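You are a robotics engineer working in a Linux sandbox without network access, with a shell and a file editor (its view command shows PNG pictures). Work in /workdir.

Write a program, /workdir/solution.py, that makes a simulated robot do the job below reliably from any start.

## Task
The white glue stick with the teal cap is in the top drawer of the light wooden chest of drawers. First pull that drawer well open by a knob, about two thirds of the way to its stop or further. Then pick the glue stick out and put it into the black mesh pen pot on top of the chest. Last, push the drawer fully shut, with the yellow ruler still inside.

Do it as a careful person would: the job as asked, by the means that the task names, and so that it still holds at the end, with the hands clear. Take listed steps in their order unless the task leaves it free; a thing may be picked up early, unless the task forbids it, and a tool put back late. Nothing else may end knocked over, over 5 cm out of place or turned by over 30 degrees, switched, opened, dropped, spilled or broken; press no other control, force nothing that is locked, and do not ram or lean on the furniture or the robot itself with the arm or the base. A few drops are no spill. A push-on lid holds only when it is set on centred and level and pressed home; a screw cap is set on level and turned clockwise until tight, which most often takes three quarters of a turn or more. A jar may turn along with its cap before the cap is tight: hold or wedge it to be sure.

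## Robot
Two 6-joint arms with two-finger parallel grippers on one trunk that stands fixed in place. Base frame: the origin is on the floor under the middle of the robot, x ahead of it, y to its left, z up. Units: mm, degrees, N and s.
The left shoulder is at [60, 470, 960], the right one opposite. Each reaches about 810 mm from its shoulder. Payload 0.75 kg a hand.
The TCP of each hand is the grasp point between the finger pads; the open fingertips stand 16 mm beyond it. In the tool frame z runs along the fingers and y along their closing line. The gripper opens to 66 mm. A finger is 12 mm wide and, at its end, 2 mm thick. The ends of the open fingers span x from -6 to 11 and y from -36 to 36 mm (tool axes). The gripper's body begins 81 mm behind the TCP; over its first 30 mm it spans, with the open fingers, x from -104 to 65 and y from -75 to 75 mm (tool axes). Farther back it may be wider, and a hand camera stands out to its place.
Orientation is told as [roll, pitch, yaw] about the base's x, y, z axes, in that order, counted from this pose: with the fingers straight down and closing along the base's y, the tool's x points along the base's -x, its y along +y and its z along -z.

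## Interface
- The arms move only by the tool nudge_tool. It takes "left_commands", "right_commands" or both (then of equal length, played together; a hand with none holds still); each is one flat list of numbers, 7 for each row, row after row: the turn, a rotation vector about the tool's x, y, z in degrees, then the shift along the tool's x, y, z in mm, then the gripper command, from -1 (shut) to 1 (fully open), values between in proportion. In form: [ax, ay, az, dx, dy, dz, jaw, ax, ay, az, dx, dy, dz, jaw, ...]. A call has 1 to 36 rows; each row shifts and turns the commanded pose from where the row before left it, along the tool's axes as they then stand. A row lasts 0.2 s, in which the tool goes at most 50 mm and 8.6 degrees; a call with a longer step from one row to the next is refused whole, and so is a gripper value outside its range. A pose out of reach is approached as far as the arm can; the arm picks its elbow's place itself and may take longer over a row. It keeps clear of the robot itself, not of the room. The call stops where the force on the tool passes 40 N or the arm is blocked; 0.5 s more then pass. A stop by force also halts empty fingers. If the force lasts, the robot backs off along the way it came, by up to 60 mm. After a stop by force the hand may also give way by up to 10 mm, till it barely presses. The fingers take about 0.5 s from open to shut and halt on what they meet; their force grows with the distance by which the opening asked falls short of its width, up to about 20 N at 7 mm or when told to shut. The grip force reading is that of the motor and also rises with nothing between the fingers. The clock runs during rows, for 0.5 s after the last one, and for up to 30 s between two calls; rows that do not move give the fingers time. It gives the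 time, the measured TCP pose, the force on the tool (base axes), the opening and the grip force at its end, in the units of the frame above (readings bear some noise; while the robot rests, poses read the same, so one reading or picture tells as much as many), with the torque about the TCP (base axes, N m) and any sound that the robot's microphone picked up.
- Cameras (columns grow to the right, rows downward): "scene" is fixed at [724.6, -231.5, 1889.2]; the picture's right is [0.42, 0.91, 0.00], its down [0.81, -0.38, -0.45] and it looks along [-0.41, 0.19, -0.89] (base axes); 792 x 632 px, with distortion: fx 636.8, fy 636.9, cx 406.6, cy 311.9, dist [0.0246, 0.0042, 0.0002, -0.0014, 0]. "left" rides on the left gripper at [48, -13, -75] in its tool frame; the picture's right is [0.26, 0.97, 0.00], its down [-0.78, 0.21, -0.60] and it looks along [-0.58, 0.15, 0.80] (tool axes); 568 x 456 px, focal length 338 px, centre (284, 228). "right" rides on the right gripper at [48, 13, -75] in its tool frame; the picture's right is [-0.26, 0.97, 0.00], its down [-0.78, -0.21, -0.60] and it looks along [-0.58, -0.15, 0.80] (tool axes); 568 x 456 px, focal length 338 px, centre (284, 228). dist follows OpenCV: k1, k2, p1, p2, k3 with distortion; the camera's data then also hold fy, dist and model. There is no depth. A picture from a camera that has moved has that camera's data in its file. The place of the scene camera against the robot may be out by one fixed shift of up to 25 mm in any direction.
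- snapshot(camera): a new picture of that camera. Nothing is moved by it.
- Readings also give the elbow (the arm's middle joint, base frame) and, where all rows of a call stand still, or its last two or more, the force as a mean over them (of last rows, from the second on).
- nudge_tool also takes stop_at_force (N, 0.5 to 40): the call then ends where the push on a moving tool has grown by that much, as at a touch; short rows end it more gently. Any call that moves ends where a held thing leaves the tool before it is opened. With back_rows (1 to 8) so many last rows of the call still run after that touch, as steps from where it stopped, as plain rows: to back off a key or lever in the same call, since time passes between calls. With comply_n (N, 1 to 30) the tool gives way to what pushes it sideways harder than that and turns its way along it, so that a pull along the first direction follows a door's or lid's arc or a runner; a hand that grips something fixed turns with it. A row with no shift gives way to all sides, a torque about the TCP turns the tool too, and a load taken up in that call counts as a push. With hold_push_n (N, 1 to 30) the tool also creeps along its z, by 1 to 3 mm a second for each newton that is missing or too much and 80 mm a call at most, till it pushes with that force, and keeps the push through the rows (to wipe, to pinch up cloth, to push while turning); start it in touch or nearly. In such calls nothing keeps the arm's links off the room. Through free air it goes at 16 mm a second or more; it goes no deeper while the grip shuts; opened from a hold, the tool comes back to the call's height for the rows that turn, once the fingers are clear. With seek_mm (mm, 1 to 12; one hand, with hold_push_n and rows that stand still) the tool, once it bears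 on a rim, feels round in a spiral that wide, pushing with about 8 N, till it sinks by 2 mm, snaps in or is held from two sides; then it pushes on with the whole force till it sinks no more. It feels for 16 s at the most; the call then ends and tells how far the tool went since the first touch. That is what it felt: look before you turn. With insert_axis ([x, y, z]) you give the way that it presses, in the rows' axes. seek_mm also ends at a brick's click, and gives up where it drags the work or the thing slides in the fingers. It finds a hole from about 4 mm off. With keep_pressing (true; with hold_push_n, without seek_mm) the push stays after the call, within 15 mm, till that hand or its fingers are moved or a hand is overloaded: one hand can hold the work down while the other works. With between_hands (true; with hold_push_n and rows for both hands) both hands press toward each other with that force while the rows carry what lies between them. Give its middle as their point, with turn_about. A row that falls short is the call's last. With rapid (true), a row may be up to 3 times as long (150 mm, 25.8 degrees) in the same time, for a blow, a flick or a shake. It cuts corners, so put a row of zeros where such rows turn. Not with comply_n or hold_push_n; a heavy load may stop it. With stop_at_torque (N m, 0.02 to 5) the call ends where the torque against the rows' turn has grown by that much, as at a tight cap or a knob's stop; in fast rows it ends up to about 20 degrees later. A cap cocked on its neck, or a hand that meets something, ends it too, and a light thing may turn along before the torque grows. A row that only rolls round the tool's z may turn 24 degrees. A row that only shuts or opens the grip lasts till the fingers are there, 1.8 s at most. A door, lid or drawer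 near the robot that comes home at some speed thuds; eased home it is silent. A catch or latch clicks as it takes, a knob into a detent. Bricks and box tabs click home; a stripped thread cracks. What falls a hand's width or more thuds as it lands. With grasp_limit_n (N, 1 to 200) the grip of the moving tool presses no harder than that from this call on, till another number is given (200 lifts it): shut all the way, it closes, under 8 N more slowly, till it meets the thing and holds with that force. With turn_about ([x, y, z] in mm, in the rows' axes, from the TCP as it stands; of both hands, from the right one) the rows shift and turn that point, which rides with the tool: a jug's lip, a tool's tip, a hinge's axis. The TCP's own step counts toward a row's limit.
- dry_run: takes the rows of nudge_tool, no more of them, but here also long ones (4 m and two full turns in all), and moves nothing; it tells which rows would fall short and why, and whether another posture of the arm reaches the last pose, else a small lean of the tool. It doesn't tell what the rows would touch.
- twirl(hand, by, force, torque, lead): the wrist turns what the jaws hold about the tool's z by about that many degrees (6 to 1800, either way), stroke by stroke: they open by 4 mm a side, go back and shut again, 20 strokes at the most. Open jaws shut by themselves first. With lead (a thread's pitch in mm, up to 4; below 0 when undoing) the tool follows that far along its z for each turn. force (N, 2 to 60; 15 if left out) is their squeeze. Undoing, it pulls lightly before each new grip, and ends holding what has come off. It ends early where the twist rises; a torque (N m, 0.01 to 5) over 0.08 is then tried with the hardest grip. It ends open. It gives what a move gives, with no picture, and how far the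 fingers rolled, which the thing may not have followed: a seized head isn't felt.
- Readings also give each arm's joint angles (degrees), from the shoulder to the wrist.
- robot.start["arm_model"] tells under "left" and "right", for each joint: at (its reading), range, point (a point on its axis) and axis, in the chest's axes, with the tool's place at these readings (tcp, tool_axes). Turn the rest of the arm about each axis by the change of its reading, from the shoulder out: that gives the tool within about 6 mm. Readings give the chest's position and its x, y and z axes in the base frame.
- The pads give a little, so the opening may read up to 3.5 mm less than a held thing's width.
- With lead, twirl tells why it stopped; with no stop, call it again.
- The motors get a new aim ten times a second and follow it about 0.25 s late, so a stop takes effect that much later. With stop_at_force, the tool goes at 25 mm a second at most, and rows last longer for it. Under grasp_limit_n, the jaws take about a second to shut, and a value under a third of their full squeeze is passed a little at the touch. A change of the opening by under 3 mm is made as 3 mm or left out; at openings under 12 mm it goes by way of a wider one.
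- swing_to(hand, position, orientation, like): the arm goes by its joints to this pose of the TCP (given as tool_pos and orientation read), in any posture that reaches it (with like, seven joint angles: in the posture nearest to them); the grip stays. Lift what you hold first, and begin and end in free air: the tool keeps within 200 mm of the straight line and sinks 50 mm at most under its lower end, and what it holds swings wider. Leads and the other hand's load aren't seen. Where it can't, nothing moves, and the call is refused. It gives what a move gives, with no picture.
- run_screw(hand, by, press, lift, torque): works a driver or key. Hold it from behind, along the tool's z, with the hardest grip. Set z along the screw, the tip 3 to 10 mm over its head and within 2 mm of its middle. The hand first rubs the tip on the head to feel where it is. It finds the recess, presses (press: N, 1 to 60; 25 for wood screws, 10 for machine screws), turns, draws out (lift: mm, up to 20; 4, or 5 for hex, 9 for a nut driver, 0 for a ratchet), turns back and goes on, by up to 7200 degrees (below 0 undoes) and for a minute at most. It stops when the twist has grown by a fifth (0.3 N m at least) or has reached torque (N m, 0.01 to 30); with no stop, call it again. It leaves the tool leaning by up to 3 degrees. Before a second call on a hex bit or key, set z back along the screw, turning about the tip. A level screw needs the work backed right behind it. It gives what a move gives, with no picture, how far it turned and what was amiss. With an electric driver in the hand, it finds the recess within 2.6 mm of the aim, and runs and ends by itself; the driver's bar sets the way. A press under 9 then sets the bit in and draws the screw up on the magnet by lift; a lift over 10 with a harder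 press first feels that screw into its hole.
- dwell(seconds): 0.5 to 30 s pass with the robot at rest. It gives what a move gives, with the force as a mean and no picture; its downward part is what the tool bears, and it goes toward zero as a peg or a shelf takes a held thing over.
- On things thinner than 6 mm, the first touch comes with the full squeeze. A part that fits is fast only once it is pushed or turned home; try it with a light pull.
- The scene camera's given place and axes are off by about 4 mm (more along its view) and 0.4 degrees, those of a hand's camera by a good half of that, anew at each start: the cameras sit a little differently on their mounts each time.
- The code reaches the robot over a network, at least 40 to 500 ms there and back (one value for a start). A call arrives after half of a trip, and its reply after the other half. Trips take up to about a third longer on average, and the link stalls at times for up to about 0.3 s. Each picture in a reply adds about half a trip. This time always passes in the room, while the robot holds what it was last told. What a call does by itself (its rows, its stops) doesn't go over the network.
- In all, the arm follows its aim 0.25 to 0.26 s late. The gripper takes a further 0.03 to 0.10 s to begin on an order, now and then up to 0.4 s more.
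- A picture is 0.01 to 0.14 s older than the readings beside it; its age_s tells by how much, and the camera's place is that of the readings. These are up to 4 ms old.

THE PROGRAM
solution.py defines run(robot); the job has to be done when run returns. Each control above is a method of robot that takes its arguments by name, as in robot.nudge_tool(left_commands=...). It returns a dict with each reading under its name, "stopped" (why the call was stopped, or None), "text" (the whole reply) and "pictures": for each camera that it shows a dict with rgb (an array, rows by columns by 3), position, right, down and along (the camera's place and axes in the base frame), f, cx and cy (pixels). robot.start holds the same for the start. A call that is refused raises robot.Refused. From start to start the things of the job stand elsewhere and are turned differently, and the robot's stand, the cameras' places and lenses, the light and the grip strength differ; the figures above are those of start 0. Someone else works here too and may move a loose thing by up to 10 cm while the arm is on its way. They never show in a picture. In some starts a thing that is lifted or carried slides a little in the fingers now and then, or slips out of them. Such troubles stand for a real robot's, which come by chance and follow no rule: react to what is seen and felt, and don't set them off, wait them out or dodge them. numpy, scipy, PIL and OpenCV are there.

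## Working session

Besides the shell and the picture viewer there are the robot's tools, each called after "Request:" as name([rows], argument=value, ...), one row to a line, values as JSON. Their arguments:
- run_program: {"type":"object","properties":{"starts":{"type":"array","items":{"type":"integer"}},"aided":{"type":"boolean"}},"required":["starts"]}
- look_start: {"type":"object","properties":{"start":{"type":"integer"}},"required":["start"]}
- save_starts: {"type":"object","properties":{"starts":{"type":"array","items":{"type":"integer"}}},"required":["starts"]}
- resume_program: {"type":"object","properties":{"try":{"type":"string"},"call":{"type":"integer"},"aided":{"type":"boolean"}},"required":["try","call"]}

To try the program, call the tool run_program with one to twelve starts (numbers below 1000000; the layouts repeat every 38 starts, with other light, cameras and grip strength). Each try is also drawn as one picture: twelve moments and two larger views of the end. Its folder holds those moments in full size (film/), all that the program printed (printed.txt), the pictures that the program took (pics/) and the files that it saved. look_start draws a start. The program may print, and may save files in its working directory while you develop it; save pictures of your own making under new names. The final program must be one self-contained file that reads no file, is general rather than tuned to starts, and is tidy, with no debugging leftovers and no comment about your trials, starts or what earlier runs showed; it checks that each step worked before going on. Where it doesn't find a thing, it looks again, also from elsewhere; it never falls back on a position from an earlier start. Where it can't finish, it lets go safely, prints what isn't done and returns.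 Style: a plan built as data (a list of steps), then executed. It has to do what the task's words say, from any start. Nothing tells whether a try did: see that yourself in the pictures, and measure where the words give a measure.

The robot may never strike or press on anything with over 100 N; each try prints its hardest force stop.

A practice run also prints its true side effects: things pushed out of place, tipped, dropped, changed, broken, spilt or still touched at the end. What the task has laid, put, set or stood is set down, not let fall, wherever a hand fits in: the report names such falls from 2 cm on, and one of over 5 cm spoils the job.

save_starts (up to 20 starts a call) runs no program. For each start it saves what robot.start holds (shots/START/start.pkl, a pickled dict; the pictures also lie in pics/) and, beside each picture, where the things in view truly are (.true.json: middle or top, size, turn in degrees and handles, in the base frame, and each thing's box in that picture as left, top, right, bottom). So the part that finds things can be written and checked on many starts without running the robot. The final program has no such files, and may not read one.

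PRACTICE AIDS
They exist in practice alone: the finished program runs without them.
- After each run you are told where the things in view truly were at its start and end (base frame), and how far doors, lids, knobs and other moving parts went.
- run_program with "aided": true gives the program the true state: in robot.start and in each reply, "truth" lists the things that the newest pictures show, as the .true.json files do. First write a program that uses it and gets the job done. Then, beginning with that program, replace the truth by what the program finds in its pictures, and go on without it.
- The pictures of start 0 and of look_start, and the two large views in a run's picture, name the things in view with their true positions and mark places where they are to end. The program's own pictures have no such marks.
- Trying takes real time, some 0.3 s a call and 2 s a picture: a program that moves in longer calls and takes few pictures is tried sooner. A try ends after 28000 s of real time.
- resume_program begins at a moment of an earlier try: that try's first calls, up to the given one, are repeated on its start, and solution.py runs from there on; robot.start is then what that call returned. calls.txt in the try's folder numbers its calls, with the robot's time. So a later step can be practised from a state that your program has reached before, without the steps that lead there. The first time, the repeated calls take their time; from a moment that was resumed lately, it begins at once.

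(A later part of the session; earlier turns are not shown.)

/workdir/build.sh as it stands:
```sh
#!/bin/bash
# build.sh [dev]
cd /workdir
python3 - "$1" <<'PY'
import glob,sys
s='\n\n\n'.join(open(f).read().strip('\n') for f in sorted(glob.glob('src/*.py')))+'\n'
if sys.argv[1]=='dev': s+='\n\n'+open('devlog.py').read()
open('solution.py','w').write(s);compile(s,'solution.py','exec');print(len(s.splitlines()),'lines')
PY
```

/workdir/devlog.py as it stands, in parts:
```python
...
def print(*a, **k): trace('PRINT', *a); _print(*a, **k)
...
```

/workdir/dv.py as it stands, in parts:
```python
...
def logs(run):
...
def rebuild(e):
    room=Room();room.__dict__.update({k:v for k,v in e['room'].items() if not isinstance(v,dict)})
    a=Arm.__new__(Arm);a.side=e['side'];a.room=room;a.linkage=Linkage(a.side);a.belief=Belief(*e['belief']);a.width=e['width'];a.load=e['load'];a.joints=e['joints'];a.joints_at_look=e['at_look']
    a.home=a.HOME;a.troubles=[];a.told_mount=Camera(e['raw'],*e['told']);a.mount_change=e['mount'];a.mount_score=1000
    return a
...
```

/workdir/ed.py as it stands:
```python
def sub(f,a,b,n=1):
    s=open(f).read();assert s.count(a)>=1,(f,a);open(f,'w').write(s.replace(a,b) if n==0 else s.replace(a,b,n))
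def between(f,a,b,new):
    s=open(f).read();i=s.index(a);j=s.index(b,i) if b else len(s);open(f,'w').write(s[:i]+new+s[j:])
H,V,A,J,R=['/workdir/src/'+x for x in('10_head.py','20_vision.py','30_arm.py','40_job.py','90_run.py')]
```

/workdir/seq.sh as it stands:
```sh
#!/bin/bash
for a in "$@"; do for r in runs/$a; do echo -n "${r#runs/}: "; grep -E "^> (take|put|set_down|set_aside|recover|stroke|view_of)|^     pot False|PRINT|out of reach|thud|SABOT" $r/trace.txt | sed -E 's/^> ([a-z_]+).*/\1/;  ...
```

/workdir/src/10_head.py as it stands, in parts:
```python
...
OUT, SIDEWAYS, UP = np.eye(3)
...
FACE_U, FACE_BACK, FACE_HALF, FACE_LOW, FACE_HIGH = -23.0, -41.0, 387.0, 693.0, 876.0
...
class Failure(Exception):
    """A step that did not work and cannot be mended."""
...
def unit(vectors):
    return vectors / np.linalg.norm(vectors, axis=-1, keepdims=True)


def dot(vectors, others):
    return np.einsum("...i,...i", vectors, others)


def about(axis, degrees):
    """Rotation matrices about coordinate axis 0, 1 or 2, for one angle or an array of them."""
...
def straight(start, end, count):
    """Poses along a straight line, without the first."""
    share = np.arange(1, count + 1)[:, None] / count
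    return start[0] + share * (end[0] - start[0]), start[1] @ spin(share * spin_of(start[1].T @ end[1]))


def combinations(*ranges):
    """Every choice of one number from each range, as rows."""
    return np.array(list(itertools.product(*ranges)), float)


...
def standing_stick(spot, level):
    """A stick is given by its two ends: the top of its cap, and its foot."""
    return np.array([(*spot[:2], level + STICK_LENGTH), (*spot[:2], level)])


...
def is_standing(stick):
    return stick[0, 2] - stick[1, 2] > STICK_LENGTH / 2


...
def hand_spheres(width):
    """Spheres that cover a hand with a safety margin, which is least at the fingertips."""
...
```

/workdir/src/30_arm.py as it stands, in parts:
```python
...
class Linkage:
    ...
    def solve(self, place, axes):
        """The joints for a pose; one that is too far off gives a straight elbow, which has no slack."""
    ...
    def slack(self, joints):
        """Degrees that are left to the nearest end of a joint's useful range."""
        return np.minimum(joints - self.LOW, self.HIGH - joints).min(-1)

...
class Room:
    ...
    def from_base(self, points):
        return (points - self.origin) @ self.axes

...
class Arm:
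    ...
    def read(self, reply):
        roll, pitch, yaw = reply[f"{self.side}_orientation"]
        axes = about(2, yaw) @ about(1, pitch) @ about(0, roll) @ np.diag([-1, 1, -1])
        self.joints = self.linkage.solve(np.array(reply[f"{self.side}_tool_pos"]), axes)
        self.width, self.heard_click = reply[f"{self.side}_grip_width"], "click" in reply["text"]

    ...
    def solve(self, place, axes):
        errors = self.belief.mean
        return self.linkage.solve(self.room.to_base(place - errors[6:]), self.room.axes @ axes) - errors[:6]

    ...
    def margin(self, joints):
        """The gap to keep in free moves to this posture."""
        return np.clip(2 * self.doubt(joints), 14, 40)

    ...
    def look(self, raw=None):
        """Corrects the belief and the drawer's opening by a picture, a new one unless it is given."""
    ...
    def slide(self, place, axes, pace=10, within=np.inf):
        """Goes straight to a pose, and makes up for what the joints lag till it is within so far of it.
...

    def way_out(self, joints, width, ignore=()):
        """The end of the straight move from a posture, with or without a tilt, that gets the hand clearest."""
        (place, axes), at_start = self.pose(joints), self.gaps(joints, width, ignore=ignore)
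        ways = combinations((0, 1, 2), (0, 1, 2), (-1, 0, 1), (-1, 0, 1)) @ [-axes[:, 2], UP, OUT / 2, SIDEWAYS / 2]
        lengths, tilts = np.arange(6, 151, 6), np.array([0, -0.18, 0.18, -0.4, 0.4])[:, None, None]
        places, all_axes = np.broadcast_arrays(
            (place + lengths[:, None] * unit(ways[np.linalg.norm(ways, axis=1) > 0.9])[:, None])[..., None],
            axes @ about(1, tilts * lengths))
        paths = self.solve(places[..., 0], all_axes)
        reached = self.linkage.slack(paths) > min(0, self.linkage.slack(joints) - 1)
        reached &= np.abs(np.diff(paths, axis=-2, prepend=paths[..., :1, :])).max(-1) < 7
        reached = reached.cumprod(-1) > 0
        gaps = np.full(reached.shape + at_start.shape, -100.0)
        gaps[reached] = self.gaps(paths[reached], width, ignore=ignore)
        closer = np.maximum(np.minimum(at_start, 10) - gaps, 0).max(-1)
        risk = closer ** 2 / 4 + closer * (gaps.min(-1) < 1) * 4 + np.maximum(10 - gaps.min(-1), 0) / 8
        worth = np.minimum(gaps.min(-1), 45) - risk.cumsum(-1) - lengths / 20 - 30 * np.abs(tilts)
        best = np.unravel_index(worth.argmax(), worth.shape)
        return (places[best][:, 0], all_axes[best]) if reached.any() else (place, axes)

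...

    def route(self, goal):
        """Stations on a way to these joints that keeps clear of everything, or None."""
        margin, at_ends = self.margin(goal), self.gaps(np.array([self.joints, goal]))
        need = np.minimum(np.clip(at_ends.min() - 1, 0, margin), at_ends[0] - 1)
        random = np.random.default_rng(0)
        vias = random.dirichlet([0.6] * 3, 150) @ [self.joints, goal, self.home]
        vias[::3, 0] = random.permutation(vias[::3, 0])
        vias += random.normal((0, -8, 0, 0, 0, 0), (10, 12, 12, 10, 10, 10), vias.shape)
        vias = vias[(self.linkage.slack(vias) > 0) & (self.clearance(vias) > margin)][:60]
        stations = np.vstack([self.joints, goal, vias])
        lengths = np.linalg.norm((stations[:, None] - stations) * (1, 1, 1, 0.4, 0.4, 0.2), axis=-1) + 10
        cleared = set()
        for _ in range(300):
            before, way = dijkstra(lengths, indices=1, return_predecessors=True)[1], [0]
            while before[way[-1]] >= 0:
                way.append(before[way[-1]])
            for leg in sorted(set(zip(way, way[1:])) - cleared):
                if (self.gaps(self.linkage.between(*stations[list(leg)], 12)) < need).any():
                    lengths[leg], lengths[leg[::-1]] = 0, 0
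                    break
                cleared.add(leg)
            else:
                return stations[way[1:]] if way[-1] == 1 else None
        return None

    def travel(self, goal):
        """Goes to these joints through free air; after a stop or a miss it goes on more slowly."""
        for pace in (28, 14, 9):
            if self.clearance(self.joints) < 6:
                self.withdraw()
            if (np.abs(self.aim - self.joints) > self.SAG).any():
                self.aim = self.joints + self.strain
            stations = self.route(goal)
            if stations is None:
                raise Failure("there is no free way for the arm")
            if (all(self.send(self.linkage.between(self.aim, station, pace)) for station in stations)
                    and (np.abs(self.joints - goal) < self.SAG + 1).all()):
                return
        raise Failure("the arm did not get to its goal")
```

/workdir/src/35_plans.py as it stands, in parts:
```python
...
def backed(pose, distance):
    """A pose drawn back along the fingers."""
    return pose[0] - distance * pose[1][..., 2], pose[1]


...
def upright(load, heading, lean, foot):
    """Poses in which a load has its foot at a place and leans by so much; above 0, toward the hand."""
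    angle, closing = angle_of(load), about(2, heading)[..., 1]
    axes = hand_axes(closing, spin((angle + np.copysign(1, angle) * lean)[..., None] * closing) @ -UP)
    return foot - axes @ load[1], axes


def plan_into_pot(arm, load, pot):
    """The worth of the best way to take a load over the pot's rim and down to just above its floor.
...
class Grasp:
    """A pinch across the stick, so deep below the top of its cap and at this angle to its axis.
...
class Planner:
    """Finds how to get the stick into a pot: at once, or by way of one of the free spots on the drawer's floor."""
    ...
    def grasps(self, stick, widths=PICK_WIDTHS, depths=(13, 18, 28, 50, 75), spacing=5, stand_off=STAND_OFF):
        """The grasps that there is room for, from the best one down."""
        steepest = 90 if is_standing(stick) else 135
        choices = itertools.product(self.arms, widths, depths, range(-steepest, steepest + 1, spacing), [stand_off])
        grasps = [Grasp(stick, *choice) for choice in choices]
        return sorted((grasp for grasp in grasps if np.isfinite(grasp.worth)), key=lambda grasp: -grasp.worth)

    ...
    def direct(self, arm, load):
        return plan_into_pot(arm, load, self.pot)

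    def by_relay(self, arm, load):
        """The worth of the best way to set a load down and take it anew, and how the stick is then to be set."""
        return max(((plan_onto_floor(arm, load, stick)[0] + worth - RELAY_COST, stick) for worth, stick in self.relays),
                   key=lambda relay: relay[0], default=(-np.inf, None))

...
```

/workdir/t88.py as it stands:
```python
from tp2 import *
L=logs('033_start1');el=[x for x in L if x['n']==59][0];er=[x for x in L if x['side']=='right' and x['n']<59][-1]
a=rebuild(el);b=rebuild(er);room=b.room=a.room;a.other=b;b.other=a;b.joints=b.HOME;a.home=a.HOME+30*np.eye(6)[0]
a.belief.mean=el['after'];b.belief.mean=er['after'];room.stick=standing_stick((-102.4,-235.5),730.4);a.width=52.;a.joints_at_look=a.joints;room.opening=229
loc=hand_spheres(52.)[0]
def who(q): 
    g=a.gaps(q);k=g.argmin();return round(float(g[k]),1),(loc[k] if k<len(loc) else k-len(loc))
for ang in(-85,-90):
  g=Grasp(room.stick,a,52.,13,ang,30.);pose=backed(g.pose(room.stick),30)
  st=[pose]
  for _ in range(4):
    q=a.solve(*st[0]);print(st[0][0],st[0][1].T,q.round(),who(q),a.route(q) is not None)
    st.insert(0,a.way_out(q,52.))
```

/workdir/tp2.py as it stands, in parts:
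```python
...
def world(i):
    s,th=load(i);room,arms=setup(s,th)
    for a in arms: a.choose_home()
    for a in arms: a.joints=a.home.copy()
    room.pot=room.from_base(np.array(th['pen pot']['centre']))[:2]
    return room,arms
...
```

```bash
cd /workdir; export OMP_NUM_THREADS=1; python3 - <<'E'
from ed import *
between(A,'    def way_out(self','    def route(self','''    def try_ways(self, joints, width, moves):
        """Places, axes and gaps along ways from a posture; the moves tell the shift and the tilt at each step."""
        place, axes = self.pose(joints)
        places, all_axes = place + moves[..., :3], axes @ about(1, moves[..., 3])
        paths = self.solve(places, all_axes)
        reached = self.linkage.slack(paths) > min(0, self.linkage.slack(joints) - 1)
        reached &= np.abs(np.diff(paths, axis=1, prepend=paths[:, :1])).max(-1) < 7
        reached = reached.cumprod(1) > 0
        gaps = np.full(reached.shape + self.gaps(joints, width).shape, -100.0)
        gaps[reached] = self.gaps(paths[reached], width) if reached.any() else 0
        return places, all_axes, gaps

    def way_out(self, joints, width):
        """The poses by which the hand gets clear from a posture: just one, if a straight move will do."""
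        backward = -self.pose(joints)[1][:, 2]
        ways = combinations((0, 1, 2), (0, 1, 2), (-1, 0, 1), (-1, 0, 1)) @ [backward, UP, OUT / 2, SIDEWAYS / 2]
        ways = np.array([(*way, tilt) for tilt in (0, -0.18, 0.18, -0.4, 0.4)
                         for way in unit(ways[np.linalg.norm(ways, axis=1) > 0.9])])
        lengths = np.arange(6, 151, 6)
        places, axes, gaps = self.try_ways(joints, width, lengths[:, None] * ways[:, None])
        closer, clearance = np.maximum(np.minimum(self.gaps(joints, width), 10) - gaps, 0).max(-1), gaps.min(-1)
        risk = closer ** 2 / 4 + closer * (clearance < 1) * 4 + np.maximum(10 - clearance, 0) / 8
        worth = np.minimum(clearance, 45) - risk.cumsum(1) - lengths / 20 - 30 * np.abs(ways[:, 3:])
        best = np.unravel_index(worth.argmax(), worth.shape)
        return [(places[best], axes[best])] if clearance[best] > 18 else self.winding_way_out(joints, width, ways)

    def winding_way_out(self, joints, width, ways):
        """The poses after four legs, which are bred by chance and choice from these straight ways."""
        legs, random = np.repeat(4 * ways[:, None], 4, 1), np.random.default_rng(0)
        for spread in np.geomspace(2.5, 0.15, 25):
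            places, axes, gaps = self.try_ways(joints, width, np.repeat(legs, 5, 1).cumsum(1))
            clearance = gaps.min(-1)
            worth = (4 * np.minimum(clearance[:, -1], 25) - 0.1 * (np.maximum(10 - clearance, 0) ** 2).sum(1)
                     + 0.15 * places[:, -1, 2] - 0.3 * np.linalg.norm(legs, axis=-1).sum(1))
            legs = np.repeat(legs[np.argsort(-worth)[:25]], 12, 0)
            changed = (np.arange(len(legs)) % 12 > 0)[:, None, None] * (random.random((len(legs), 4, 1)) < 0.6)
            legs += spread * changed * random.normal(0, (1, 1, 1, 0.6), legs.shape)
        best = worth.argmax()
        if clearance[best].min() < min(self.clearance(joints, width), 0) - 2:
            raise Failure("there is no free way for the hand")
        return list(zip(places[best, 4::5], axes[best, 4::5]))

    def withdraw(self):
        """Takes the hand out of a tight place."""
        for enough in (40, 12):
            if self.clearance(self.joints) < enough:
                *bends, end = self.way_out(self.joints, self.width)
                for pose in bends:
                    self.slide(*pose, pace=8, within=4)
                self.slide(*end, within=15)

    def enter(self, pose):
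        """Goes to a pose; into a tight place it follows the way out backward, looking as it goes."""
        joints, stations = self.solve(*pose), [pose]
        if self.clearance(joints) < 8:
            stations += self.way_out(joints, self.width)
        self.travel(self.solve(*stations.pop()))
        for station in reversed(stations):
            self.look()
            self.slide(*station, pace=8, within=3)

''')
E
cat > t89.py <<'E'
exec(open('t88.py').read().split('for ang in')[0])
def rep(q,w):
    t0=time.time();P=a.way_out(q,w);p=a.pose(q);cl=[]
    for x in P: cl+=list(a.clearance(a.solve(*straight(p,x,5)),w));p=x
    a.joints=a.solve(*p);r=a.route(a.home) is not None
    print('  ',np.round(cl),p[0],'route',r,round(time.time()-t0))
for d in ((0,0),(4,-3),(-3,3)):
 room.stick=standing_stick(np.add((-102.4,-235.5),d),730.4)
 for ang in(-85,-90):
    g=Grasp(room.stick,a,52.,13,ang,30.);print(d,ang,g.worth)
    if np.isinf(g.worth): continue
    a.load=None;a.width=52.;rep(a.solve(*backed(g.pose(room.stick),30)),52.)
    st=room.stick;a.load=g.load;room.holder=a;q=a.solve(*g.pose(st));room.stick=None;a.width=23.;rep(q,23.);room.stick=st;room.holder=None;a.load=None
E
python3 t89.py
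```

```text
(0, 0) -85 -39.072713404120904
   [ 7.  9. 12. 11.  9. 12. 12. 11. 10. 10. 10. 12. 10. 12. 16. 16. 17. 18. 21. 27.] [  35.6 -233.6  907.9] route True 4
   [ 4.  7.  7. 10. 20. 21. 22. 24. 29. 35. 40. 44. 48. 53. 57. 56. 58. 61. 65. 71.] [  68.1 -243.2  974.4] route True 4
(0, 0) -90 -33.492325916964134
   [ 3.  5.  9. 10.  7. 10.  8.  9. 13. 19. 16. 13. 10. 11. 13. 21. 33. 46. 59. 73.] [  57.6 -271.4  964.6] route True 4
   [ 3.  6.  7.  8.  9. 10. 15. 21. 29. 37. 39. 42. 46. 49. 50. 51. 52. 53. 53. 53.] [  54.4 -233.7  914.9] route True 4
(4, -3) -85 -38.20914094364184
   [ 7.  9. 11. 12. 11. 10. 11.  9. 11. 14. 11. 10. 12. 15. 21. 25. 30. 34. 40. 46.] [  50.4 -216.4  929.9] route True 5
   [ 5.  5.  6.  9. 19. 16. 15. 14. 13. 13. 15. 18. 21. 25. 30. 37. 46. 58. 70. 78.] [  64.  -232.8  971.7] route True 4
(4, -3) -90 -55.13811848380024
   [ 3.  7. 12. 10.  9. 11. 10.  9. 10. 11. 10.  9. 10. 13. 16. 19. 26. 33. 43. 55.] [  53.9 -244.3  940.7] route True 4
   [ 3.  6.  7.  8.  7.  9. 10. 12. 15. 17. 16. 16. 17. 17. 19. 23. 27. 32. 38. 45.] [  44.1 -237.8  932.7] route True 4
(-3, 3) -85 -30.442753665417673
   [ 4.  8. 11. 10.  8. 12.  9. 11. 12. 13. 15. 12. 11. 10. 11. 14. 20. 28. 38. 49.] [  46.3 -248.3  936.2] route True 4
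   [ 4.  7.  7.  8. 16. 14. 14. 13. 14. 13. 10. 13. 17. 24. 33. 42. 51. 61. 71. 81.] [  37.8 -217.1  985.6] route True 4
(-3, 3) -90 -33.692268474391355
   [ 7. 10. 14. 13. 11. 13.  9.  9. 11. 11. 10. 10. 13. 16. 24. 29. 39. 54. 70. 88.] [  56.8 -272.1  986.6] route True 4
   [ 3.  7.  8.  8.  9. 10. 11. 12. 10. 11. 16. 23. 31. 40. 52. 57. 61. 65. 69. 67.] [  67.5 -259.3  955.9] route True 4
```

```bash
cd /workdir; ./build.sh dev
```

```text
1826 lines
```

Request:
run_program(starts=[1,3,23,36], aided=true)

```text
start 1: the program ran to its end; ended at 339 s after 143 calls; force stops 1, the hardest at 40 N; side effects: none; picture: runs/034_start1/film.png
truly, at the start (base frame, mm): top chest drawer middle [711.0, 146.0, 767.0], slid to 0.0 (shut 0.0, open 343.0); pen pot middle [604.0, 103.0, 949.0], turned -83.0 degrees; desk fan vanes middle [595.0, 340.0, 1165.0], turned to 0.0 degrees (shut 0.0, open 180.0); desk fan speed dial middle [575.0, 320.0, 947.0], turned to 0.0 degrees (shut 0.0, open 120.0); desk fan middle [624.0, 370.0, 1099.0], turned -45.0 degrees
truly, at the end (base frame, mm): top chest drawer middle [711.0, 146.0, 767.0], slid to 0.0 (shut 0.0, open 343.0); glue stick middle [596.0, 101.0, 952.0], turned 107.0 degrees; pen pot middle [604.0, 103.0, 949.0], turned -83.0 degrees; desk fan speed dial middle [575.0, 320.0, 947.0], turned to 0.0 degrees (shut 0.0, open 120.0); desk fan middle [624.0, 370.0, 1099.0], turned -45.0 degrees
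truly, parts that move: top chest drawer slides from 0 (shut) to 343 (open) mm: 0 at the start, 0 to 227.4 on the way, 0 at the end; desk fan vanes turns from 0 (shut) to 180 (open) degrees: 0 at the start, 0 to 0 on the way, 0 at the end; desk fan speed dial turns from 0 (shut) to 120 (open) degrees: 0 at the start, 0 to 0 on the way, 0 at the end; dial turns from 0 (shut) to 355 (open) degrees: 0 at the start, 0 to 0 on the way, 0 at the end; second chest drawer slides from 0 (shut) to 343 (open) mm: 0 at the start, 0 to 0 on the way, 0 at the end
Done.

start 3: the program ran to its end; ended at 463 s after 185 calls; force stops 4, the hardest at 40 N; side effects: none; picture: runs/034_start3/film.png
truly, at the start (base frame, mm): top chest drawer middle [853.0, 75.0, 767.0], slid to 0.0 (shut 0.0, open 343.0); pen pot middle [641.0, 128.0, 949.0], turned 79.0 degrees; desk fan plug middle [670.0, 670.0, 1000.0], turned -45.0 degrees
truly, at the end (base frame, mm): top chest drawer middle [853.0, 75.0, 767.0], slid to -0.0 (shut 0.0, open 343.0); glue stick middle [651.0, 118.0, 952.0], turned -93.0 degrees; pen pot middle [641.0, 128.0, 949.0], turned 79.0 degrees
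truly, parts that move: top chest drawer slides from 0 (shut) to 343 (open) mm: 0 at the start, 0 to 343 on the way, -0 at the end; desk fan speed dial turns from 0 (shut) to 120 (open) degrees: 0 at the start, 0 to 0 on the way, 0 at the end; desk fan vanes turns from 0 (shut) to 180 (open) degrees: 0 at the start, 0 to 0 on the way, 0 at the end; dial turns from 0 (shut) to 355 (open) degrees: 0 at the start, 0 to 0 on the way, 0 at the end; second chest drawer slides from 0 (shut) to 343 (open) mm: 0 at the start, 0 to 0 on the way, 0 at the end
Done.

start 23: the program ran to its end; ended at 434 s after 180 calls; force stops 4, the hardest at 40 N; side effects: none; picture: runs/034_start23/film.png
truly, at the start (base frame, mm): top chest drawer middle [888.0, 110.0, 767.0], slid to 0.0 (shut 0.0, open 343.0); pen pot middle [653.0, 190.0, 949.0], turned 49.0 degrees
truly, at the end (base frame, mm): top chest drawer middle [888.0, 110.0, 767.0], slid to -0.0 (shut 0.0, open 343.0); glue stick middle [664.0, 186.0, 952.0], turned 39.0 degrees; pen pot middle [653.0, 190.0, 949.0], turned 49.0 degrees
truly, parts that move: top chest drawer slides from 0 (shut) to 343 (open) mm: 0 at the start, 0 to 343 on the way, -0 at the end; desk fan speed dial turns from 0 (shut) to 120 (open) degrees: 0 at the start, 0 to 0 on the way, 0 at the end; dial turns from 0 (shut) to 355 (open) degrees: 0 at the start, 0 to 0 on the way, 0 at the end; second chest drawer slides from 0 (shut) to 343 (open) mm: 0 at the start, 0 to 0 on the way, 0 at the end; desk fan vanes turns from 0 (shut) to 180 (open) degrees: 0 at the start, 0 to 0 on the way, 0 at the end
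Done.

start 36: the program ran to its end; ended at 521 s after 180 calls; force stops 0; side effects: none; picture: runs/034_start36/film.png
truly, at the start (base frame, mm): top chest drawer middle [782.0, 75.0, 767.0], slid to 0.0 (shut 0.0, open 343.0); pen pot middle [591.0, 113.0, 949.0], turned -10.0 degrees; desk fan vanes middle [666.0, 270.0, 1165.0], turned to 0.0 degrees (shut 0.0, open 180.0)
truly, at the end (base frame, mm): top chest drawer middle [782.0, 75.0, 767.0], slid to -0.0 (shut 0.0, open 343.0); glue stick middle [593.0, 113.0, 952.0], turned -46.0 degrees; pen pot middle [591.0, 113.0, 949.0], turned -10.0 degrees; desk fan vanes middle [666.0, 270.0, 1165.0], turned to 0.0 degrees (shut 0.0, open 180.0); desk fan cord middle [642.0, 521.0, 909.0]; desk fan middle [695.0, 299.0, 1099.0], turned -45.0 degrees
truly, parts that move: top chest drawer slides from 0 (shut) to 343 (open) mm: 0 at the start, 0 to 327.6 on the way, -0 at the end; desk fan vanes turns from 0 (shut) to 180 (open) degrees: 0 at the start, 0 to 0 on the way, 0 at the end; desk fan speed dial turns from 0 (shut) to 120 (open) degrees: 0 at the start, 0 to 0 on the way, 0 at the end; dial turns from 0 (shut) to 355 (open) degrees: 0 at the start, 0 to 0 on the way, 0 at the end; second chest drawer slides from 0 (shut) to 343 (open) mm: 0 at the start, 0 to 0 on the way, 0 at the end
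Done.
```

```bash
cd /workdir; sed -n '/> take/,/> find_pot/p' runs/034_start1/trace.txt | grep -v "^     pot" | sed -E 's/err \[[^]]*\] //; s/off \[[^]]*\] //; s/jump/j/' | cut -c1-150 | sed -n '8,75p'; ./seq.sh '034_*'; sed -i 's/^SAB = .*/SAB = [None, (20, 300)]/' devlog.py; ./build.sh dev
```

```text
  #61 l 6 at [  38.1 -226.6  880.5] lag [-0.7  3.5  0.8] q [ 60  35  87 -46  76 120] F [-2 -9  4] w 51.8 0 T 162.3
> enter [[[-66.6, -227.9, 818.0], [-9.8, -1.7, 0.0]]]
  #62 l 4 at [  36.4 -200.7  896.9] lag [-2.2  3.5  2.4] q [ 58  41  70 -41  87 118] F [ -4 -19   1] w 51.8 0 T 168.4
  #63 look left scores [58. 66.] t 228.9+-1.2 true 227.4 j [-2.3 -0.7 -0.5] at [  34.1 -201.4  896.3] doubt 3
  #64 l 11 at [  -2.7 -213.6  834.7] lag [-2.2 -0.7 -2.6] q [ 57  48  76 -52  83 127] F [3 4 4] w 51.8 0 T 172.3
  #65 l 2 at [  -2.8 -217.   830.3] lag [0.9 2.3 8.1] q [ 57  48  78 -52  83 128] F [ 2 12 -3] w 51.8 0 T 173.4
  #66 look left scores [59. 69.] t 228.9+-1.1 true 227.4 j [ 0.4 -0.4 -0.3] at [  -2.4 -217.4  830. ] doubt 2
  #67 l 14 at [ -67.4 -223.7  809.1] lag [-3.9  2.3  1.6] q [ 53  58  77 -69  89 135] F [-1 -9  6] w 51.8 0 T 177.8
  #68 look left scores [37. 36.] t 229.1+-1.0 true 227.4 j [-0.2  0.2 -1.1] at [ -67.6 -223.5  808. ] doubt 2
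  #69 l 9 at [ -93.  -237.3  818.5] lag [-3.6  0.7  0.2] q [ 51  61  79 -78  95 138] F [ 0 -6  6] w 51.8 0 T 181.1
  #70 look left scores [12. 12.] t 229.1+-1.0 true 227.4 j [0. 0. 0.] at [ -93.  -237.3  818.5] doubt 3
  #71 l 5 at [ -67.1 -227.1  818.9] lag [-0.1  3.6  1.3] q [ 54  64  74 -79 101 137] F [ -3 -15   9] w 51.8 0 T 183.6
  #72 look left scores [49. 38.] t 229.2+-1.0 true 227.4 j [ 1.3 -0.4 -0.9] at [ -65.8 -227.4  818. ] doubt 2
     stick True [ -98.5 -235.2  781.1] true (array([-102.2, -233.7,  779. ]), 0)
  #73 look left scores [55. 39.] t 229.1+-1.0 true 227.4 j [ 0.1 -0.3 -0.1] at [ -65.7 -227.7  817.9] doubt 2
     stick True [ -98.3 -235.5  781. ] true (array([-102.2, -233.7,  779. ]), 0)
  #74 l 6 at [ -94.4 -235.8  816. ] lag [-2.6  6.6 16.2] q [ 50  63  77 -81  98 139] F [  3  16 -13] w 51.8 0 T 188.3
  #75 l 2 at [ -94.6 -233.1  820.5] lag [-2.   6.5 17.4] q [ 50  63  77 -81  98 138] F [-1 -4 -5] w 51.8 0 T 189.4
  #76 l 2 at [ -94.6 -238.4  817.3] lag [-1.6  6.6 15.7] q [ 50  63  78 -81  98 139] F [  1  15 -13] w 51.8 0 T 190.4
  #77 l 2 at [ -94.7 -233.1  819.5] lag [-1.   9.2 17.2] q [ 50  63  77 -81  98 138] F [-1 -3 -6] w 51.8 0 T 191.5
  #78 look left scores [15. 15.] t 229.1+-1.0 true 227.4 j [0. 0. 0.] at [ -94.7 -233.1  819.5] doubt 2
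     stick True [ -97.3 -234.6  781.4] true (array([-102.2, -233.7,  779. ]), 0)
  #79 l 6 at [ -94.6 -232.3  820.6] lag [-1.2  8.3 16.1] q [ 50  63  77 -81  98 138] F [ 1  7 -3] w 22.5 33 T 194.9
  #80 look left scores [27. 28.] t 229.3+-1.0 true 227.4 j [-0.3 -0.2 -0.7] at [ -94.9 -232.5  819.9] doubt 2
     load [-10.5   0.    4. ] ang -90 -> [-9.   0.   2.9] ang -92 centre [ -96.  -232.7  780.5] tilt 2 true (array([-102.9, -231.6,  780. ]), 1)
> withdraw []
  #81 l 20 at [ -19.8 -254.   826.5] lag [ 1.4  5.  13.7] q [ 56  45  89 -56  81 135] F [  4  16 -10] w 22.5 33 T 206.8
  #82 l 8 at [  10.8 -270.9  867.6] lag [ 0.1  2.8 14.3] q [ 59  35  93 -50  81 131] F [ 3 15 -8] w 22.5 33 T 209.0
  #83 l 7 at [  31.2 -264.9  911.2] lag [-0.   4.8 16.7] q [ 61  33  88 -48  88 127] F [-2  0 -9] w 22.5 33 T 211.1
  #84 l 7 at [  39.9 -262.5  961.3] lag [-0.3  3.8 16.4] q [ 62  28  84 -46  93 122] F [-2  1 -9] w 22.5 32 T 213.1
< take None cpu 20.2
< pick None cpu 31.4
> put []
  #85 look left scores [53. 53.] t 229.3+-1.0 true 227.4 j [-6.5 -2.4  0.5] at [  33.4 -264.9  961.8] doubt 3
     load [-9.   0.   2.9] ang -92 -> [-9.2  0.   2.8] ang -91 centre [  56.7 -260.6  930.4] tilt 41 true (array([  54.8, -256.3,  928. ]), 39)
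  #86 scene t 230.3+-1.6 true 227.4
  #87 l 8 at [  -2.2 -149.6 1108.9] lag [-2.   4.4  3.5] q [ 61  28  73 -83  81 125] F [ -3 -17  -3] w 22.2 33 T 220.7
  #88 l 10 at [ -53.8  -51.6 1100.9] lag [-2.1 -2.1  9.3] q [  45   28   86 -133   39  134] F [ 1 10  0] w 22.2 33 T 223.3
  #89 look left scores [-inf -inf] t 230.3+-1.6 true 227.4 j [0. 0. 0.] at [ -53.8  -51.6 1100.9] doubt 7
     load [-9.2  0.   2.8] ang -91 -> [-9.5  0.   3.2] ang -91 centre [ -56.8  -46.4 1062.3] tilt 4 true (array([ -54.1,  -41.4, 1059. ]), 6)
  #90 scene t 230.4+-1.6 true 227.4
> set_down ['left', [[[-55.7, -54.0, 1109.8], [-5.0, 8.6, 1.0]], [[-63.1, -41.2, 1027.6], [-4.9, 8.6, -1.6]]], 36.0]
  #91 l 2 at [ -55.6  -52.3 1100.2] lag [-2.1 -5.4 24. ] q [  44   27   87 -135   38  134] F [ 2 20 -5] w 22.2 33 T 228.9
  #92 l 3 at [ -56.8  -54.  1108.5] lag [-1.5 -5.7 30.8] q [  44   27   86 -134   38  135] F [ 0  0 -9] w 22.2 33 T 230.1
  #93 l 15 at [ -63.2  -43.7 1030.6] lag [-3.3  3.9  4.3] q [  43   31   85 -120   30  124] F [  1 -17   1] w 22.2 33 T 233.8
  #94 l 6 at [ -63.2  -43.3 1030.6] lag [-3.4  3.4  4.3] q [  43   31   85 -120   30  124] F [  2 -15   1] w 36.2 0 T 235.8
> withdraw []
  #95 l 9 at [ -65.1  -42.2 1098.6] lag [-1.  -3.8 31.6] q [  43   27   78 -100   26  101] F [ 1  1 -8] w 36.2 0 T 238.5
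  #96 l 14 at [ -55.6 -290.5 1128.1] lag [ 0.9 -3.3  7.2] q [ 45  -2  88 -36  76  51] F [ 0 15  6] w 36.2 0 T 242.0
  #97 l 11 at [  -0.8 -460.8 1157.6] lag [ 0.7 -1.7  3. ] q [ 30 -19  91   0 109   0] F [-2 11  8] w 36.2 0 T 244.8
> find_pot []
034_start1: stroke stroke view_of view_of view_of view_of take view_of put set_down stroke stroke [Done.] 
034_start23: stroke stroke take view_of put set_aside set_down take view_of put set_down stroke stroke stroke [Done.] 
034_start3: stroke stroke stroke take view_of put set_aside set_down take view_of put set_down stroke stroke [Done.] 
034_start36: stroke view_of stroke take view_of put set_aside set_down stroke take view_of put set_down stroke stroke [Done.] 
1826 lines
```

Request:
run_program(starts=[10,18,25,29], aided=true)

```text
start 10: the program ran to its end; ended at 414 s after 139 calls; force stops 4, the hardest at 40 N; side effects: none; picture: runs/035_start10/film.png
truly, at the start (base frame, mm): top chest drawer middle [853.0, 146.0, 767.0], slid to 0.0 (shut 0.0, open 343.0); pen pot middle [707.0, 158.0, 949.0], turned -95.0 degrees
truly, at the end (base frame, mm): top chest drawer middle [610.0, -97.0, 767.0], slid to 343.0 (shut 0.0, open 343.0); glue stick middle [572.0, -86.0, 743.0], turned 60.0 degrees; pen pot middle [707.0, 158.0, 949.0], turned -95.0 degrees
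truly, parts that move: top chest drawer slides from 0 (shut) to 343 (open) mm: 0 at the start, 0 to 343 on the way, 343 at the end; desk fan speed dial turns from 0 (shut) to 120 (open) degrees: 0 at the start, 0 to 0 on the way, 0 at the end; dial turns from 0 (shut) to 355 (open) degrees: 0 at the start, 0 to 0 on the way, 0 at the end; second chest drawer slides from 0 (shut) to 343 (open) mm: 0 at the start, 0 to 0 on the way, 0 at the end; desk fan vanes turns from 0 (shut) to 180 (open) degrees: 0 at the start, 0 to 0 on the way, 0 at the end
put the glue stick into the pen pot: it slipped out of the fingers
pick the glue stick out: there is no room for the hand round it
pick the glue stick out: there is no room for the hand round it
pick the glue stick out: there is no room for the hand round it
pick the glue stick out: there is no room for the hand round it
pick the glue stick out: there is no room for the hand round it
pick the glue stick out: there is no room for the hand round it
pick the glue stick out: there is no room for the hand round it
Not done: pick the glue stick out; put the glue stick into the pen pot; push the drawer fully shut; take the hands clear

start 18: the program ran to its end; ended at 366 s after 114 calls; force stops 1, the hardest at 40 N; side effects: none; picture: runs/035_start18/film.png
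truly, at the start (base frame, mm): top chest drawer middle [888.0, 181.0, 767.0], slid to 0.0 (shut 0.0, open 343.0); pen pot middle [658.0, 252.0, 949.0], turned -123.0 degrees
truly, at the end (base frame, mm): top chest drawer middle [646.0, -61.0, 767.0], slid to 343.0 (shut 0.0, open 343.0); glue stick middle [552.0, 210.0, 743.0], turned 113.0 degrees; pen pot middle [649.0, 309.0, 949.0], turned -125.0 degrees
truly, parts that move: top chest drawer slides from 0 (shut) to 343 (open) mm: 0 at the start, 0 to 343 on the way, 343 at the end; desk fan speed dial turns from 0 (shut) to 120 (open) degrees: 0 at the start, 0 to 0 on the way, 0 at the end; dial turns from 0 (shut) to 355 (open) degrees: 0 at the start, 0 to 0 on the way, 0 at the end; second chest drawer slides from 0 (shut) to 343 (open) mm: 0 at the start, 0 to 0 on the way, 0 at the end; desk fan vanes turns from 0 (shut) to 180 (open) degrees: 0 at the start, 0 to 0 on the way, 0 at the end
put the glue stick into the pen pot: it slipped out of the fingers
pick the glue stick out: it is no longer where it was
pick the glue stick out: it is no longer where it was
pick the glue stick out: there is no room for the hand round it
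pick the glue stick out: there is no room for the hand round it
pick the glue stick out: there is no room for the hand round it
pick the glue stick out: there is no room for the hand round it
pick the glue stick out: there is no room for the hand round it
Not done: pick the glue stick out; put the glue stick into the pen pot; push the drawer fully shut; take the hands clear

start 25: the program ran to its end; ended at 361 s after 147 calls; force stops 4, the hardest at 40 N; side effects: none; picture: runs/035_start25/film.png
truly, at the start (base frame, mm): top chest drawer middle [853.0, 146.0, 767.0], slid to 0.0 (shut 0.0, open 343.0); pen pot middle [585.0, 250.0, 949.0], turned 13.0 degrees
truly, at the end (base frame, mm): top chest drawer middle [853.0, 146.0, 767.0], slid to -0.0 (shut 0.0, open 343.0); glue stick middle [579.0, 245.0, 952.0], turned 89.0 degrees; pen pot middle [585.0, 250.0, 949.0], turned 13.0 degrees
truly, parts that move: top chest drawer slides from 0 (shut) to 343 (open) mm: 0 at the start, 0 to 270.4 on the way, -0 at the end; desk fan speed dial turns from 0 (shut) to 120 (open) degrees: 0 at the start, 0 to 0 on the way, 0 at the end; dial turns from 0 (shut) to 355 (open) degrees: 0 at the start, 0 to 0 on the way, 0 at the end; second chest drawer slides from 0 (shut) to 343 (open) mm: 0 at the start, 0 to 0 on the way, 0 at the end; desk fan vanes turns from 0 (shut) to 180 (open) degrees: 0 at the start, 0 to 0 on the way, 0 at the end
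put the glue stick into the pen pot: there is no free way for the arm
put the glue stick into the pen pot: it slipped out of the fingers
pick the glue stick out: it is no longer where it was
Done.

start 29: the program ran to its end; ended at 536 s after 180 calls; force stops 2, the hardest at 40 N; side effects: none; picture: runs/035_start29/film.png
truly, at the start (base frame, mm): top chest drawer middle [853.0, 217.0, 767.0], slid to 0.0 (shut 0.0, open 343.0); pen pot middle [722.0, 194.0, 949.0], turned -47.0 degrees; desk fan vanes middle [736.0, 411.0, 1165.0], turned to 0.0 degrees (shut 0.0, open 180.0)
truly, at the end (base frame, mm): top chest drawer middle [853.0, 217.0, 767.0], slid to -0.0 (shut 0.0, open 343.0); glue stick middle [713.0, 198.0, 952.0], turned -65.0 degrees; pen pot middle [722.0, 194.0, 949.0], turned -47.0 degrees; desk fan vanes middle [736.0, 411.0, 1165.0], turned to 0.0 degrees (shut 0.0, open 180.0)
truly, parts that move: top chest drawer slides from 0 (shut) to 343 (open) mm: 0 at the start, 0 to 343 on the way, -0 at the end; desk fan vanes turns from 0 (shut) to 180 (open) degrees: 0 at the start, 0 to 0 on the way, 0 at the end; desk fan speed dial turns from 0 (shut) to 120 (open) degrees: 0 at the start, 0 to 0 on the way, 0 at the end; dial turns from 0 (shut) to 355 (open) degrees: 0 at the start, 0 to 0 on the way, 0 at the end; second chest drawer slides from 0 (shut) to 343 (open) mm: 0 at the start, 0 to 0 on the way, 0 at the end
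put the glue stick into the pen pot: it slipped out of the fingers
pick the glue stick out: the hand's camera does not show it
pick the glue stick out: the hand's camera does not show it
Done.
```

```bash
cd /workdir; sed -n '/> take/,/SABOT/p' runs/035_start25/trace.txt | grep -v "^     pot" | sed -E 's/err \[[^]]*\] //; s/off \[[^]]*\] //; s/jump/j/' | cut -c1-170 | sed -n '14,40p'; grep -E "^(< choose|> choose|PRINT|     stick)" runs/035_start18/trace.txt | cut -c1-170 | sed -n '8,32p'
```

```text
  #58 look left scores [25. 24.] t 271.1+-1.3 true 270.3 j [-0.5  0.  -0.2] at [  55.1 -233.7  842.5] doubt 5
     stick True [  43.1 -238.   780.9] true (array([  42.4, -236.9,  779. ]), 0)
  #59 l 6 at [  47.4 -238.6  813.1] lag [ 3.1 -4.1 -2.1] q [ 42  53  55 -22  72 -78] F [1 0 5] w 52.1 0 T 145.2
  #60 look left scores [17. 15.] t 271.1+-1.3 true 270.3 j [0. 0. 0.] at [  47.4 -238.6  813.1] doubt 5
     stick True [  43.1 -238.   781.4] true (array([  42.4, -236.9,  779. ]), 0)
  #61 l 2 at [  46.7 -238.6  814.5] lag [ 3.2 -0.6  2. ] q [ 42  53  55 -22  73 -78] F [  2 -29   2] w 52.1 0 T 148.0
  #62 l 6 at [  46.8 -237.8  815.5] lag [ 3.1 -1.4  1. ] q [ 42  53  55 -22  73 -78] F [  1 -16   3] w 23.5 33 T 149.9
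  #63 look left scores [10. 11.] t 271.1+-1.3 true 270.3 j [0. 0. 0.] at [  46.8 -237.8  815.5] doubt 5
     load [  8.7   0.  -12.9] ang 20 -> [ 10.4  -0.  -12.1] ang 21 centre [  42.1 -238.8  782. ] tilt 1 true (array([  41.7, -237.6,  779. ]), 1)
> withdraw []
  #64 l 8 at [  82.4 -251.   861.9] lag [ 5.4  0.  24. ] q [ 45  47  58 -21  78 -76] F [-1 26 -6] w 23.2 33 T 155.2
< take None cpu 10.5
< pick None cpu 14.8
> put []
  #65 look left scores [15. 15.] t 271.1+-1.3 true 270.3 j [0. 0. 0.] at [  82.4 -251.   861.9] doubt 5
     load [ 10.4  -0.  -12.1] ang 21 -> [ 8.4  0.  -5.6] ang 24 centre [  80.  -252.2  821.6] tilt 4 true (array([  78.5, -251.7,  819. ]), 1)
  #66 scene t 271.5+-1.9 true 270.3
PRINT put the glue stick into the pen pot: there is no free way for the arm
> recover []
> withdraw []
  #67 l 2 at [  79.8 -247.9  872.8] lag [ 3.2 -0.3  3.3] q [ 45  46  56 -21  79 -77] F [  1 -27  -2] w 23.2 33 T 161.0
> withdraw []
> put []
  #68 look left scores [12. 13.] t 271.5+-1.9 true 270.3 j [0. 0. 0.] at [  79.8 -247.9  872.8] doubt 5
     load [ 8.4  0.  -5.6] ang 24 -> [ 8.3  0.  -6. ] ang 20 centre [  74.5 -249.2  832.8] tilt 1 true (array([  75.7, -247.5,  830. ]), 1)
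  #69 scene t 271.5+-1.9 true 270.3
SABOTAGE
PRINT put the glue stick into the pen pot: it slipped out of the fingers
     stick True [ -29.2 -234.8  778.5] true (array([ -19.1, -258.1,  743. ]), 90)
> choose [[[-29.2, -234.8, 827.0], [-29.2, -234.8, 730.0]]]
< choose ['Grasp(left w52.0 d13 a-55 s80 z[-8.2  0.7 -5.7] -13)', -25.5] cpu 2.6
     stick True [ -17.6 -261.7  743.4] true (array([ -19.1, -258.1,  743. ]), 90)
PRINT pick the glue stick out: it is no longer where it was
> choose [[[-62.6, -243.6, 743.4], [27.4, -279.8, 743.4]]]
< choose [None, -inf] cpu 8.6
     stick True [  -7.1 -244.5  742.1] true (array([  47.4, -258.1,  743. ]), 90)
> choose [[[41.0, -250.9, 742.1], [-55.2, -238.0, 742.1]]]
< choose ['Grasp(left w52.0 d13 a-45 s80 z[-7.1  0.3 -7. ] -25)', -34.1] cpu 3.6
     stick True [  43.8 -260.3  741.7] true (array([  47.4, -258.1,  743. ]), 90)
PRINT pick the glue stick out: it is no longer where it was
> choose [[[-1.1, -242.0, 741.7], [88.7, -278.6, 741.7]]]
< choose [None, -inf] cpu 13.7
     stick True [  45.4 -259.5  740.6] true (array([  47.4, -258.1,  743. ]), 90)
PRINT pick the glue stick out: there is no room for the hand round it
> choose [[[0.6, -241.1, 740.6], [90.3, -277.9, 740.6]]]
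< choose [None, -inf] cpu 12.5
     stick True [  43.9 -260.3  740.6] true (array([  47.4, -258.1,  743. ]), 90)
PRINT pick the glue stick out: there is no room for the hand round it
> choose [[[-1.0, -242.0, 740.6], [88.8, -278.5, 740.6]]]
< choose [None, -inf] cpu 11.8
     stick True [  41.8 -260.6  740.3] true (array([  47.4, -258.1,  743. ]), 90)
PRINT pick the glue stick out: there is no room for the hand round it
```

```bash
cd /workdir; export OMP_NUM_THREADS=1; cat > t90.py <<'E'
from tp2 import *
def restore(run,n):
    L=logs(run);e=[x for x in L if x['n']==n][0];side=e['side'];o=[x for x in L if x['side'] not in(side,'scene') and x['n']<=n][-1]
    a=rebuild(e);b=rebuild(o);room=b.room=a.room;a.other=b;b.other=a;b.joints=b.HOME;b.load=None
    a.belief.mean=e['after'];b.belief.mean=o['after'];a.load=e['load_after'];room.opening=e['opening']
    if room.holder: room.holder=a
    return room,a,b
def who(a,q): 
    loc=hand_spheres(a.width)[0];g=a.gaps(q);k=g.argmin();return round(float(g[k]),1),(loc[k] if k<len(loc) else k-len(loc))
if __name__=='__main__':
    room,a,b=restore('035_start25',65)
    w,way=plan_into_pot(a,a.load,room.pot);goal=a.solve(*way(a.load,room.pot)[0])
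    print(w,a.joints.round(),goal.round(),who(a,a.joints),who(a,goal),a.margin(goal),a.route(goal))
    print(a.clearance(a.linkage.between(a.joints,goal,30)).round())
E
python3 t90.py
```

```text
-6.265056214451626 [ 45.  47.  58. -21.  78. -76.] [ 16.  13.  73.  20.  58. 146.] (39.5, array([ -98.,  -18., -113.])) (23.5, array([-18., -70., -86.])) 14.352296538226168 [[ 24.1   3.8  71.4  15.   56.3  48. ]
 [ 16.2  12.5  73.5  19.6  57.6 146.4]]
[ 42.  37.  33.  30.  28.  27.  21.  11.   3.  -2.  -3.  -0.   3.   6.   9.   9.   4.  -2.  -6.  -6.  -7.  -8.  -6.  -5.  -7. -10. -14. -16. -15. -15. -12.  -8.  -3.   1.   5.   9.  13.  16.  18.  20.  23.  26.  29.
  26.  25.  24.]
```

```bash
cd /workdir; export OMP_NUM_THREADS=1; python3 - <<'E'
from ed import *
between(A,'    def route(self','    def travel(self','''    def route(self, goal, random):
        """Stations on a way to these joints that keeps clear of everything, or None."""
        ends, margin = np.array([self.joints, goal]), self.margin(goal)
        at_ends, (places, axes) = self.gaps(ends), self.pose(ends)
        need = np.minimum(np.clip(at_ends.min() - 1, 0, margin), at_ends[0] - 1)
        shares = random.dirichlet([0.6] * 3, (200, 2))[:, [0, 1, 1, 0, 1, 0]]
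        vias = dot(shares, np.array([*ends, self.home]).T) + random.normal((0, -8, 0, 0, 0, 0), 11, (200, 6))
        vias = np.vstack([*(self.solve(places + height * UP, axes) for height in (70, 140)), vias])
        stations = np.vstack([ends, vias[(self.linkage.slack(vias) > 0) & (self.clearance(vias) > margin)][:70]])
        lengths = np.linalg.norm((stations[:, None] - stations) * (1, 1, 1, 0.4, 0.4, 0.2), axis=-1) + 10
        cleared = set()
        for _ in range(300):
            before, way = dijkstra(lengths, indices=1, return_predecessors=True)[1], [0]
            while before[way[-1]] >= 0:
                way.append(before[way[-1]])
            for leg in sorted(set(zip(way, way[1:])) - cleared):
                if (self.gaps(self.linkage.between(*stations[list(leg)], 12)) < need).any():
                    lengths[leg], lengths[leg[::-1]] = 0, 0
                    break
                cleared.add(leg)
            else:
                return list(stations[way[1:]]) if way[-1] == 1 else None
        return None

''')
sub(A,'''            stations = self.route(goal)
            if stations is None:
''','''            stations = next(filter(None, (self.route(goal, np.random.default_rng(seed)) for seed in range(4))), None)
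            if stations is None:
''')
E
cat > t91.py <<'E'
from t90 import *
import multiprocessing as mp
def one(run):
    L=logs(run);H=[x for x in L if x['side']=='left' and x['load'] is not None]
    if not H: return []
    room,a,b=restore(run,H[min(1,len(H)-1)]['n']);out=[];q0=a.joints
    goals=[]
    for h,l in combinations(range(0,360,30),(0,20)):
        p=upright(a.load,h,l,np.array([*room.pot,1023.]));q=a.solve(*p)
        if a.linkage.slack(q)>3 and a.clearance(q)>8: goals.append(q)
    for g in goals[:8]:
        t0=time.time();r=[a.route(g,np.random.default_rng(s)) for s in range(3)];out.append([0 if x is None else len(x) for x in r]+[(time.time()-t0)/3])
    print(run,round(float(a.clearance(q0))),[''.join(map(str,o[:3])) for o in out],max([o[3] for o in out],default=0))
    return out
with mp.Pool(2) as P: P.map(one,['035_start25','035_start10','035_start18','035_start29','034_start1','034_start3','033_start12','033_start19','032_start15','029_start31','029_start35'],1)
E
python3 t91.py
```

```text
035_start10 48 ['232'] 0.037873268127441406
035_start18 43 ['222', '222', '222'] 0.029292583465576172
034_start1 55 ['111', '222', '222', '222', '222'] 0.016661564509073894
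033_start12 46 ['222', '222'] 0.05422075589497884
033_start19 46 ['222', '222', '222'] 0.031014283498128254
029_start31 43 [] 0
035_start25 40 ['222', '222', '222', '222', '222', '222'] 0.037508090337117515
035_start29 41 ['222', '222', '222'] 0.030663490295410156
034_start3 39 ['222', '222'] 0.029750744501749676
032_start15 44 [] 0
029_start35 39 ['222', '222', '222'] 0.031077146530151367
```

```bash
cd /workdir; export OMP_NUM_THREADS=1; grep "^> choose" runs/035_start10/trace.txt | tail -1; cat > t92.py <<'E'
from t90 import *
def spots(t): return combinations(np.arange(t + FACE_BACK - 70, 40, -35), range(-270, 271, 45))
for i,st in ((18,[[-1.0, -242.0, 742.2], [88.8, -278.5, 742.2]]),(10,eval(sys.argv[1]))):
    room,arms=world(i);room.opening=343;room.stick=np.array(st)*(1,1,0)+(0,0,742.2)
    if i==18: room.pot=room.from_base(np.array([649,309,0.]))[:2]
    P=Planner(arms,room.pot,spots(343));print(i,room.pot,room.stick.tolist())
    G=P.grasps(room.stick);print(len(G),sorted({(g.arm.side,g.angle) for g in G}),sorted({g.depth for g in G}))
    for g in G[:4]: print('  ',g.arm.side,g.width,g.depth,g.angle,round(g.worth),g.axes[:,2],g.arm.solve(*g.pose(room.stick)).round(),P.direct(g.arm,g.load),P.by_relay(g.arm,g.load)[0])
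    print([(round(w),'S' if is_standing(s) else 'L') for w,s in P.relays])
E
python3 t92.py "$(grep '^> choose' runs/035_start10/trace.txt | tail -1 | sed 's/> choose \[//; s/\]$//')"
```

```text
> choose [[[178.3, 7.7, 743.7], [208.0, -84.7, 743.7]]]
18 [ -91.2 -259.5] [[-1.0, -242.0, 742.2], [88.8, -278.5, 742.2]]
165 [('left', -135), ('left', -130), ('left', -125), ('left', -120), ('left', -115), ('left', -110), ('left', -105), ('left', 85), ('left', 90), ('left', 95), ('left', 100), ('left', 105), ('left', 110), ('left', 115), ('left', 120), ('left', 125), ('left', 130), ('left', 135)] [13, 18, 28, 50, 75]
   left 52.0 13 115 -30 [-0.4  0.1 -0.9] [  33.   55.   67.  -30.   52. -108.] (np.float64(-inf), functools.partial(<function plan_into_pot.<locals>.way at 0x7f4721b8c0e0>, np.int64(0))) -inf
   left 41.0 28 105 -32 [-0.3 -0.1 -1. ] [  32.   59.   55.  -20.   66. -118.] (np.float64(-inf), functools.partial(<function plan_into_pot.<locals>.way at 0x7f4721b8c0e0>, np.int64(0))) -inf
   left 52.0 28 110 -32 [-0.3  0.1 -0.9] [  33.   54.   66.  -24.   54. -112.] (np.float64(-inf), functools.partial(<function plan_into_pot.<locals>.way at 0x7f4721b8c0e0>, np.int64(0))) -inf
   left 41.0 18 110 -32 [-0.4 -0.  -0.9] [  33.   59.   57.  -25.   63. -115.] (np.float64(-inf), functools.partial(<function plan_into_pot.<locals>.way at 0x7f4721b8c0e0>, np.int64(0))) -inf
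[(-15, 'S'), (-15, 'S'), (-15, 'S'), (-15, 'S'), (-15, 'S'), (-15, 'S'), (-16, 'S'), (-16, 'S'), (-16, 'S'), (-16, 'S'), (-32, 'L'), (-32, 'L'), (-32, 'L'), (-39, 'L'), (-39, 'L'), (-39, 'L'), (-40, 'L'), (-40, 'L'), (-43, 'L'), (-44, 'L')]
10 [ -75.7 -111.7] [[178.3, 7.7, 742.2], [208.0, -84.7, 742.2]]
0 [] []
[(-29, 'S'), (-29, 'S'), (-29, 'S'), (-29, 'S'), (-29, 'S'), (-29, 'S'), (-29, 'S'), (-29, 'S'), (-29, 'S'), (-29, 'S'), (-34, 'L'), (-34, 'L'), (-35, 'L'), (-36, 'L'), (-42, 'L'), (-42, 'L'), (-42, 'L'), (-48, 'L'), (-49, 'L'), (-49, 'L')]
```

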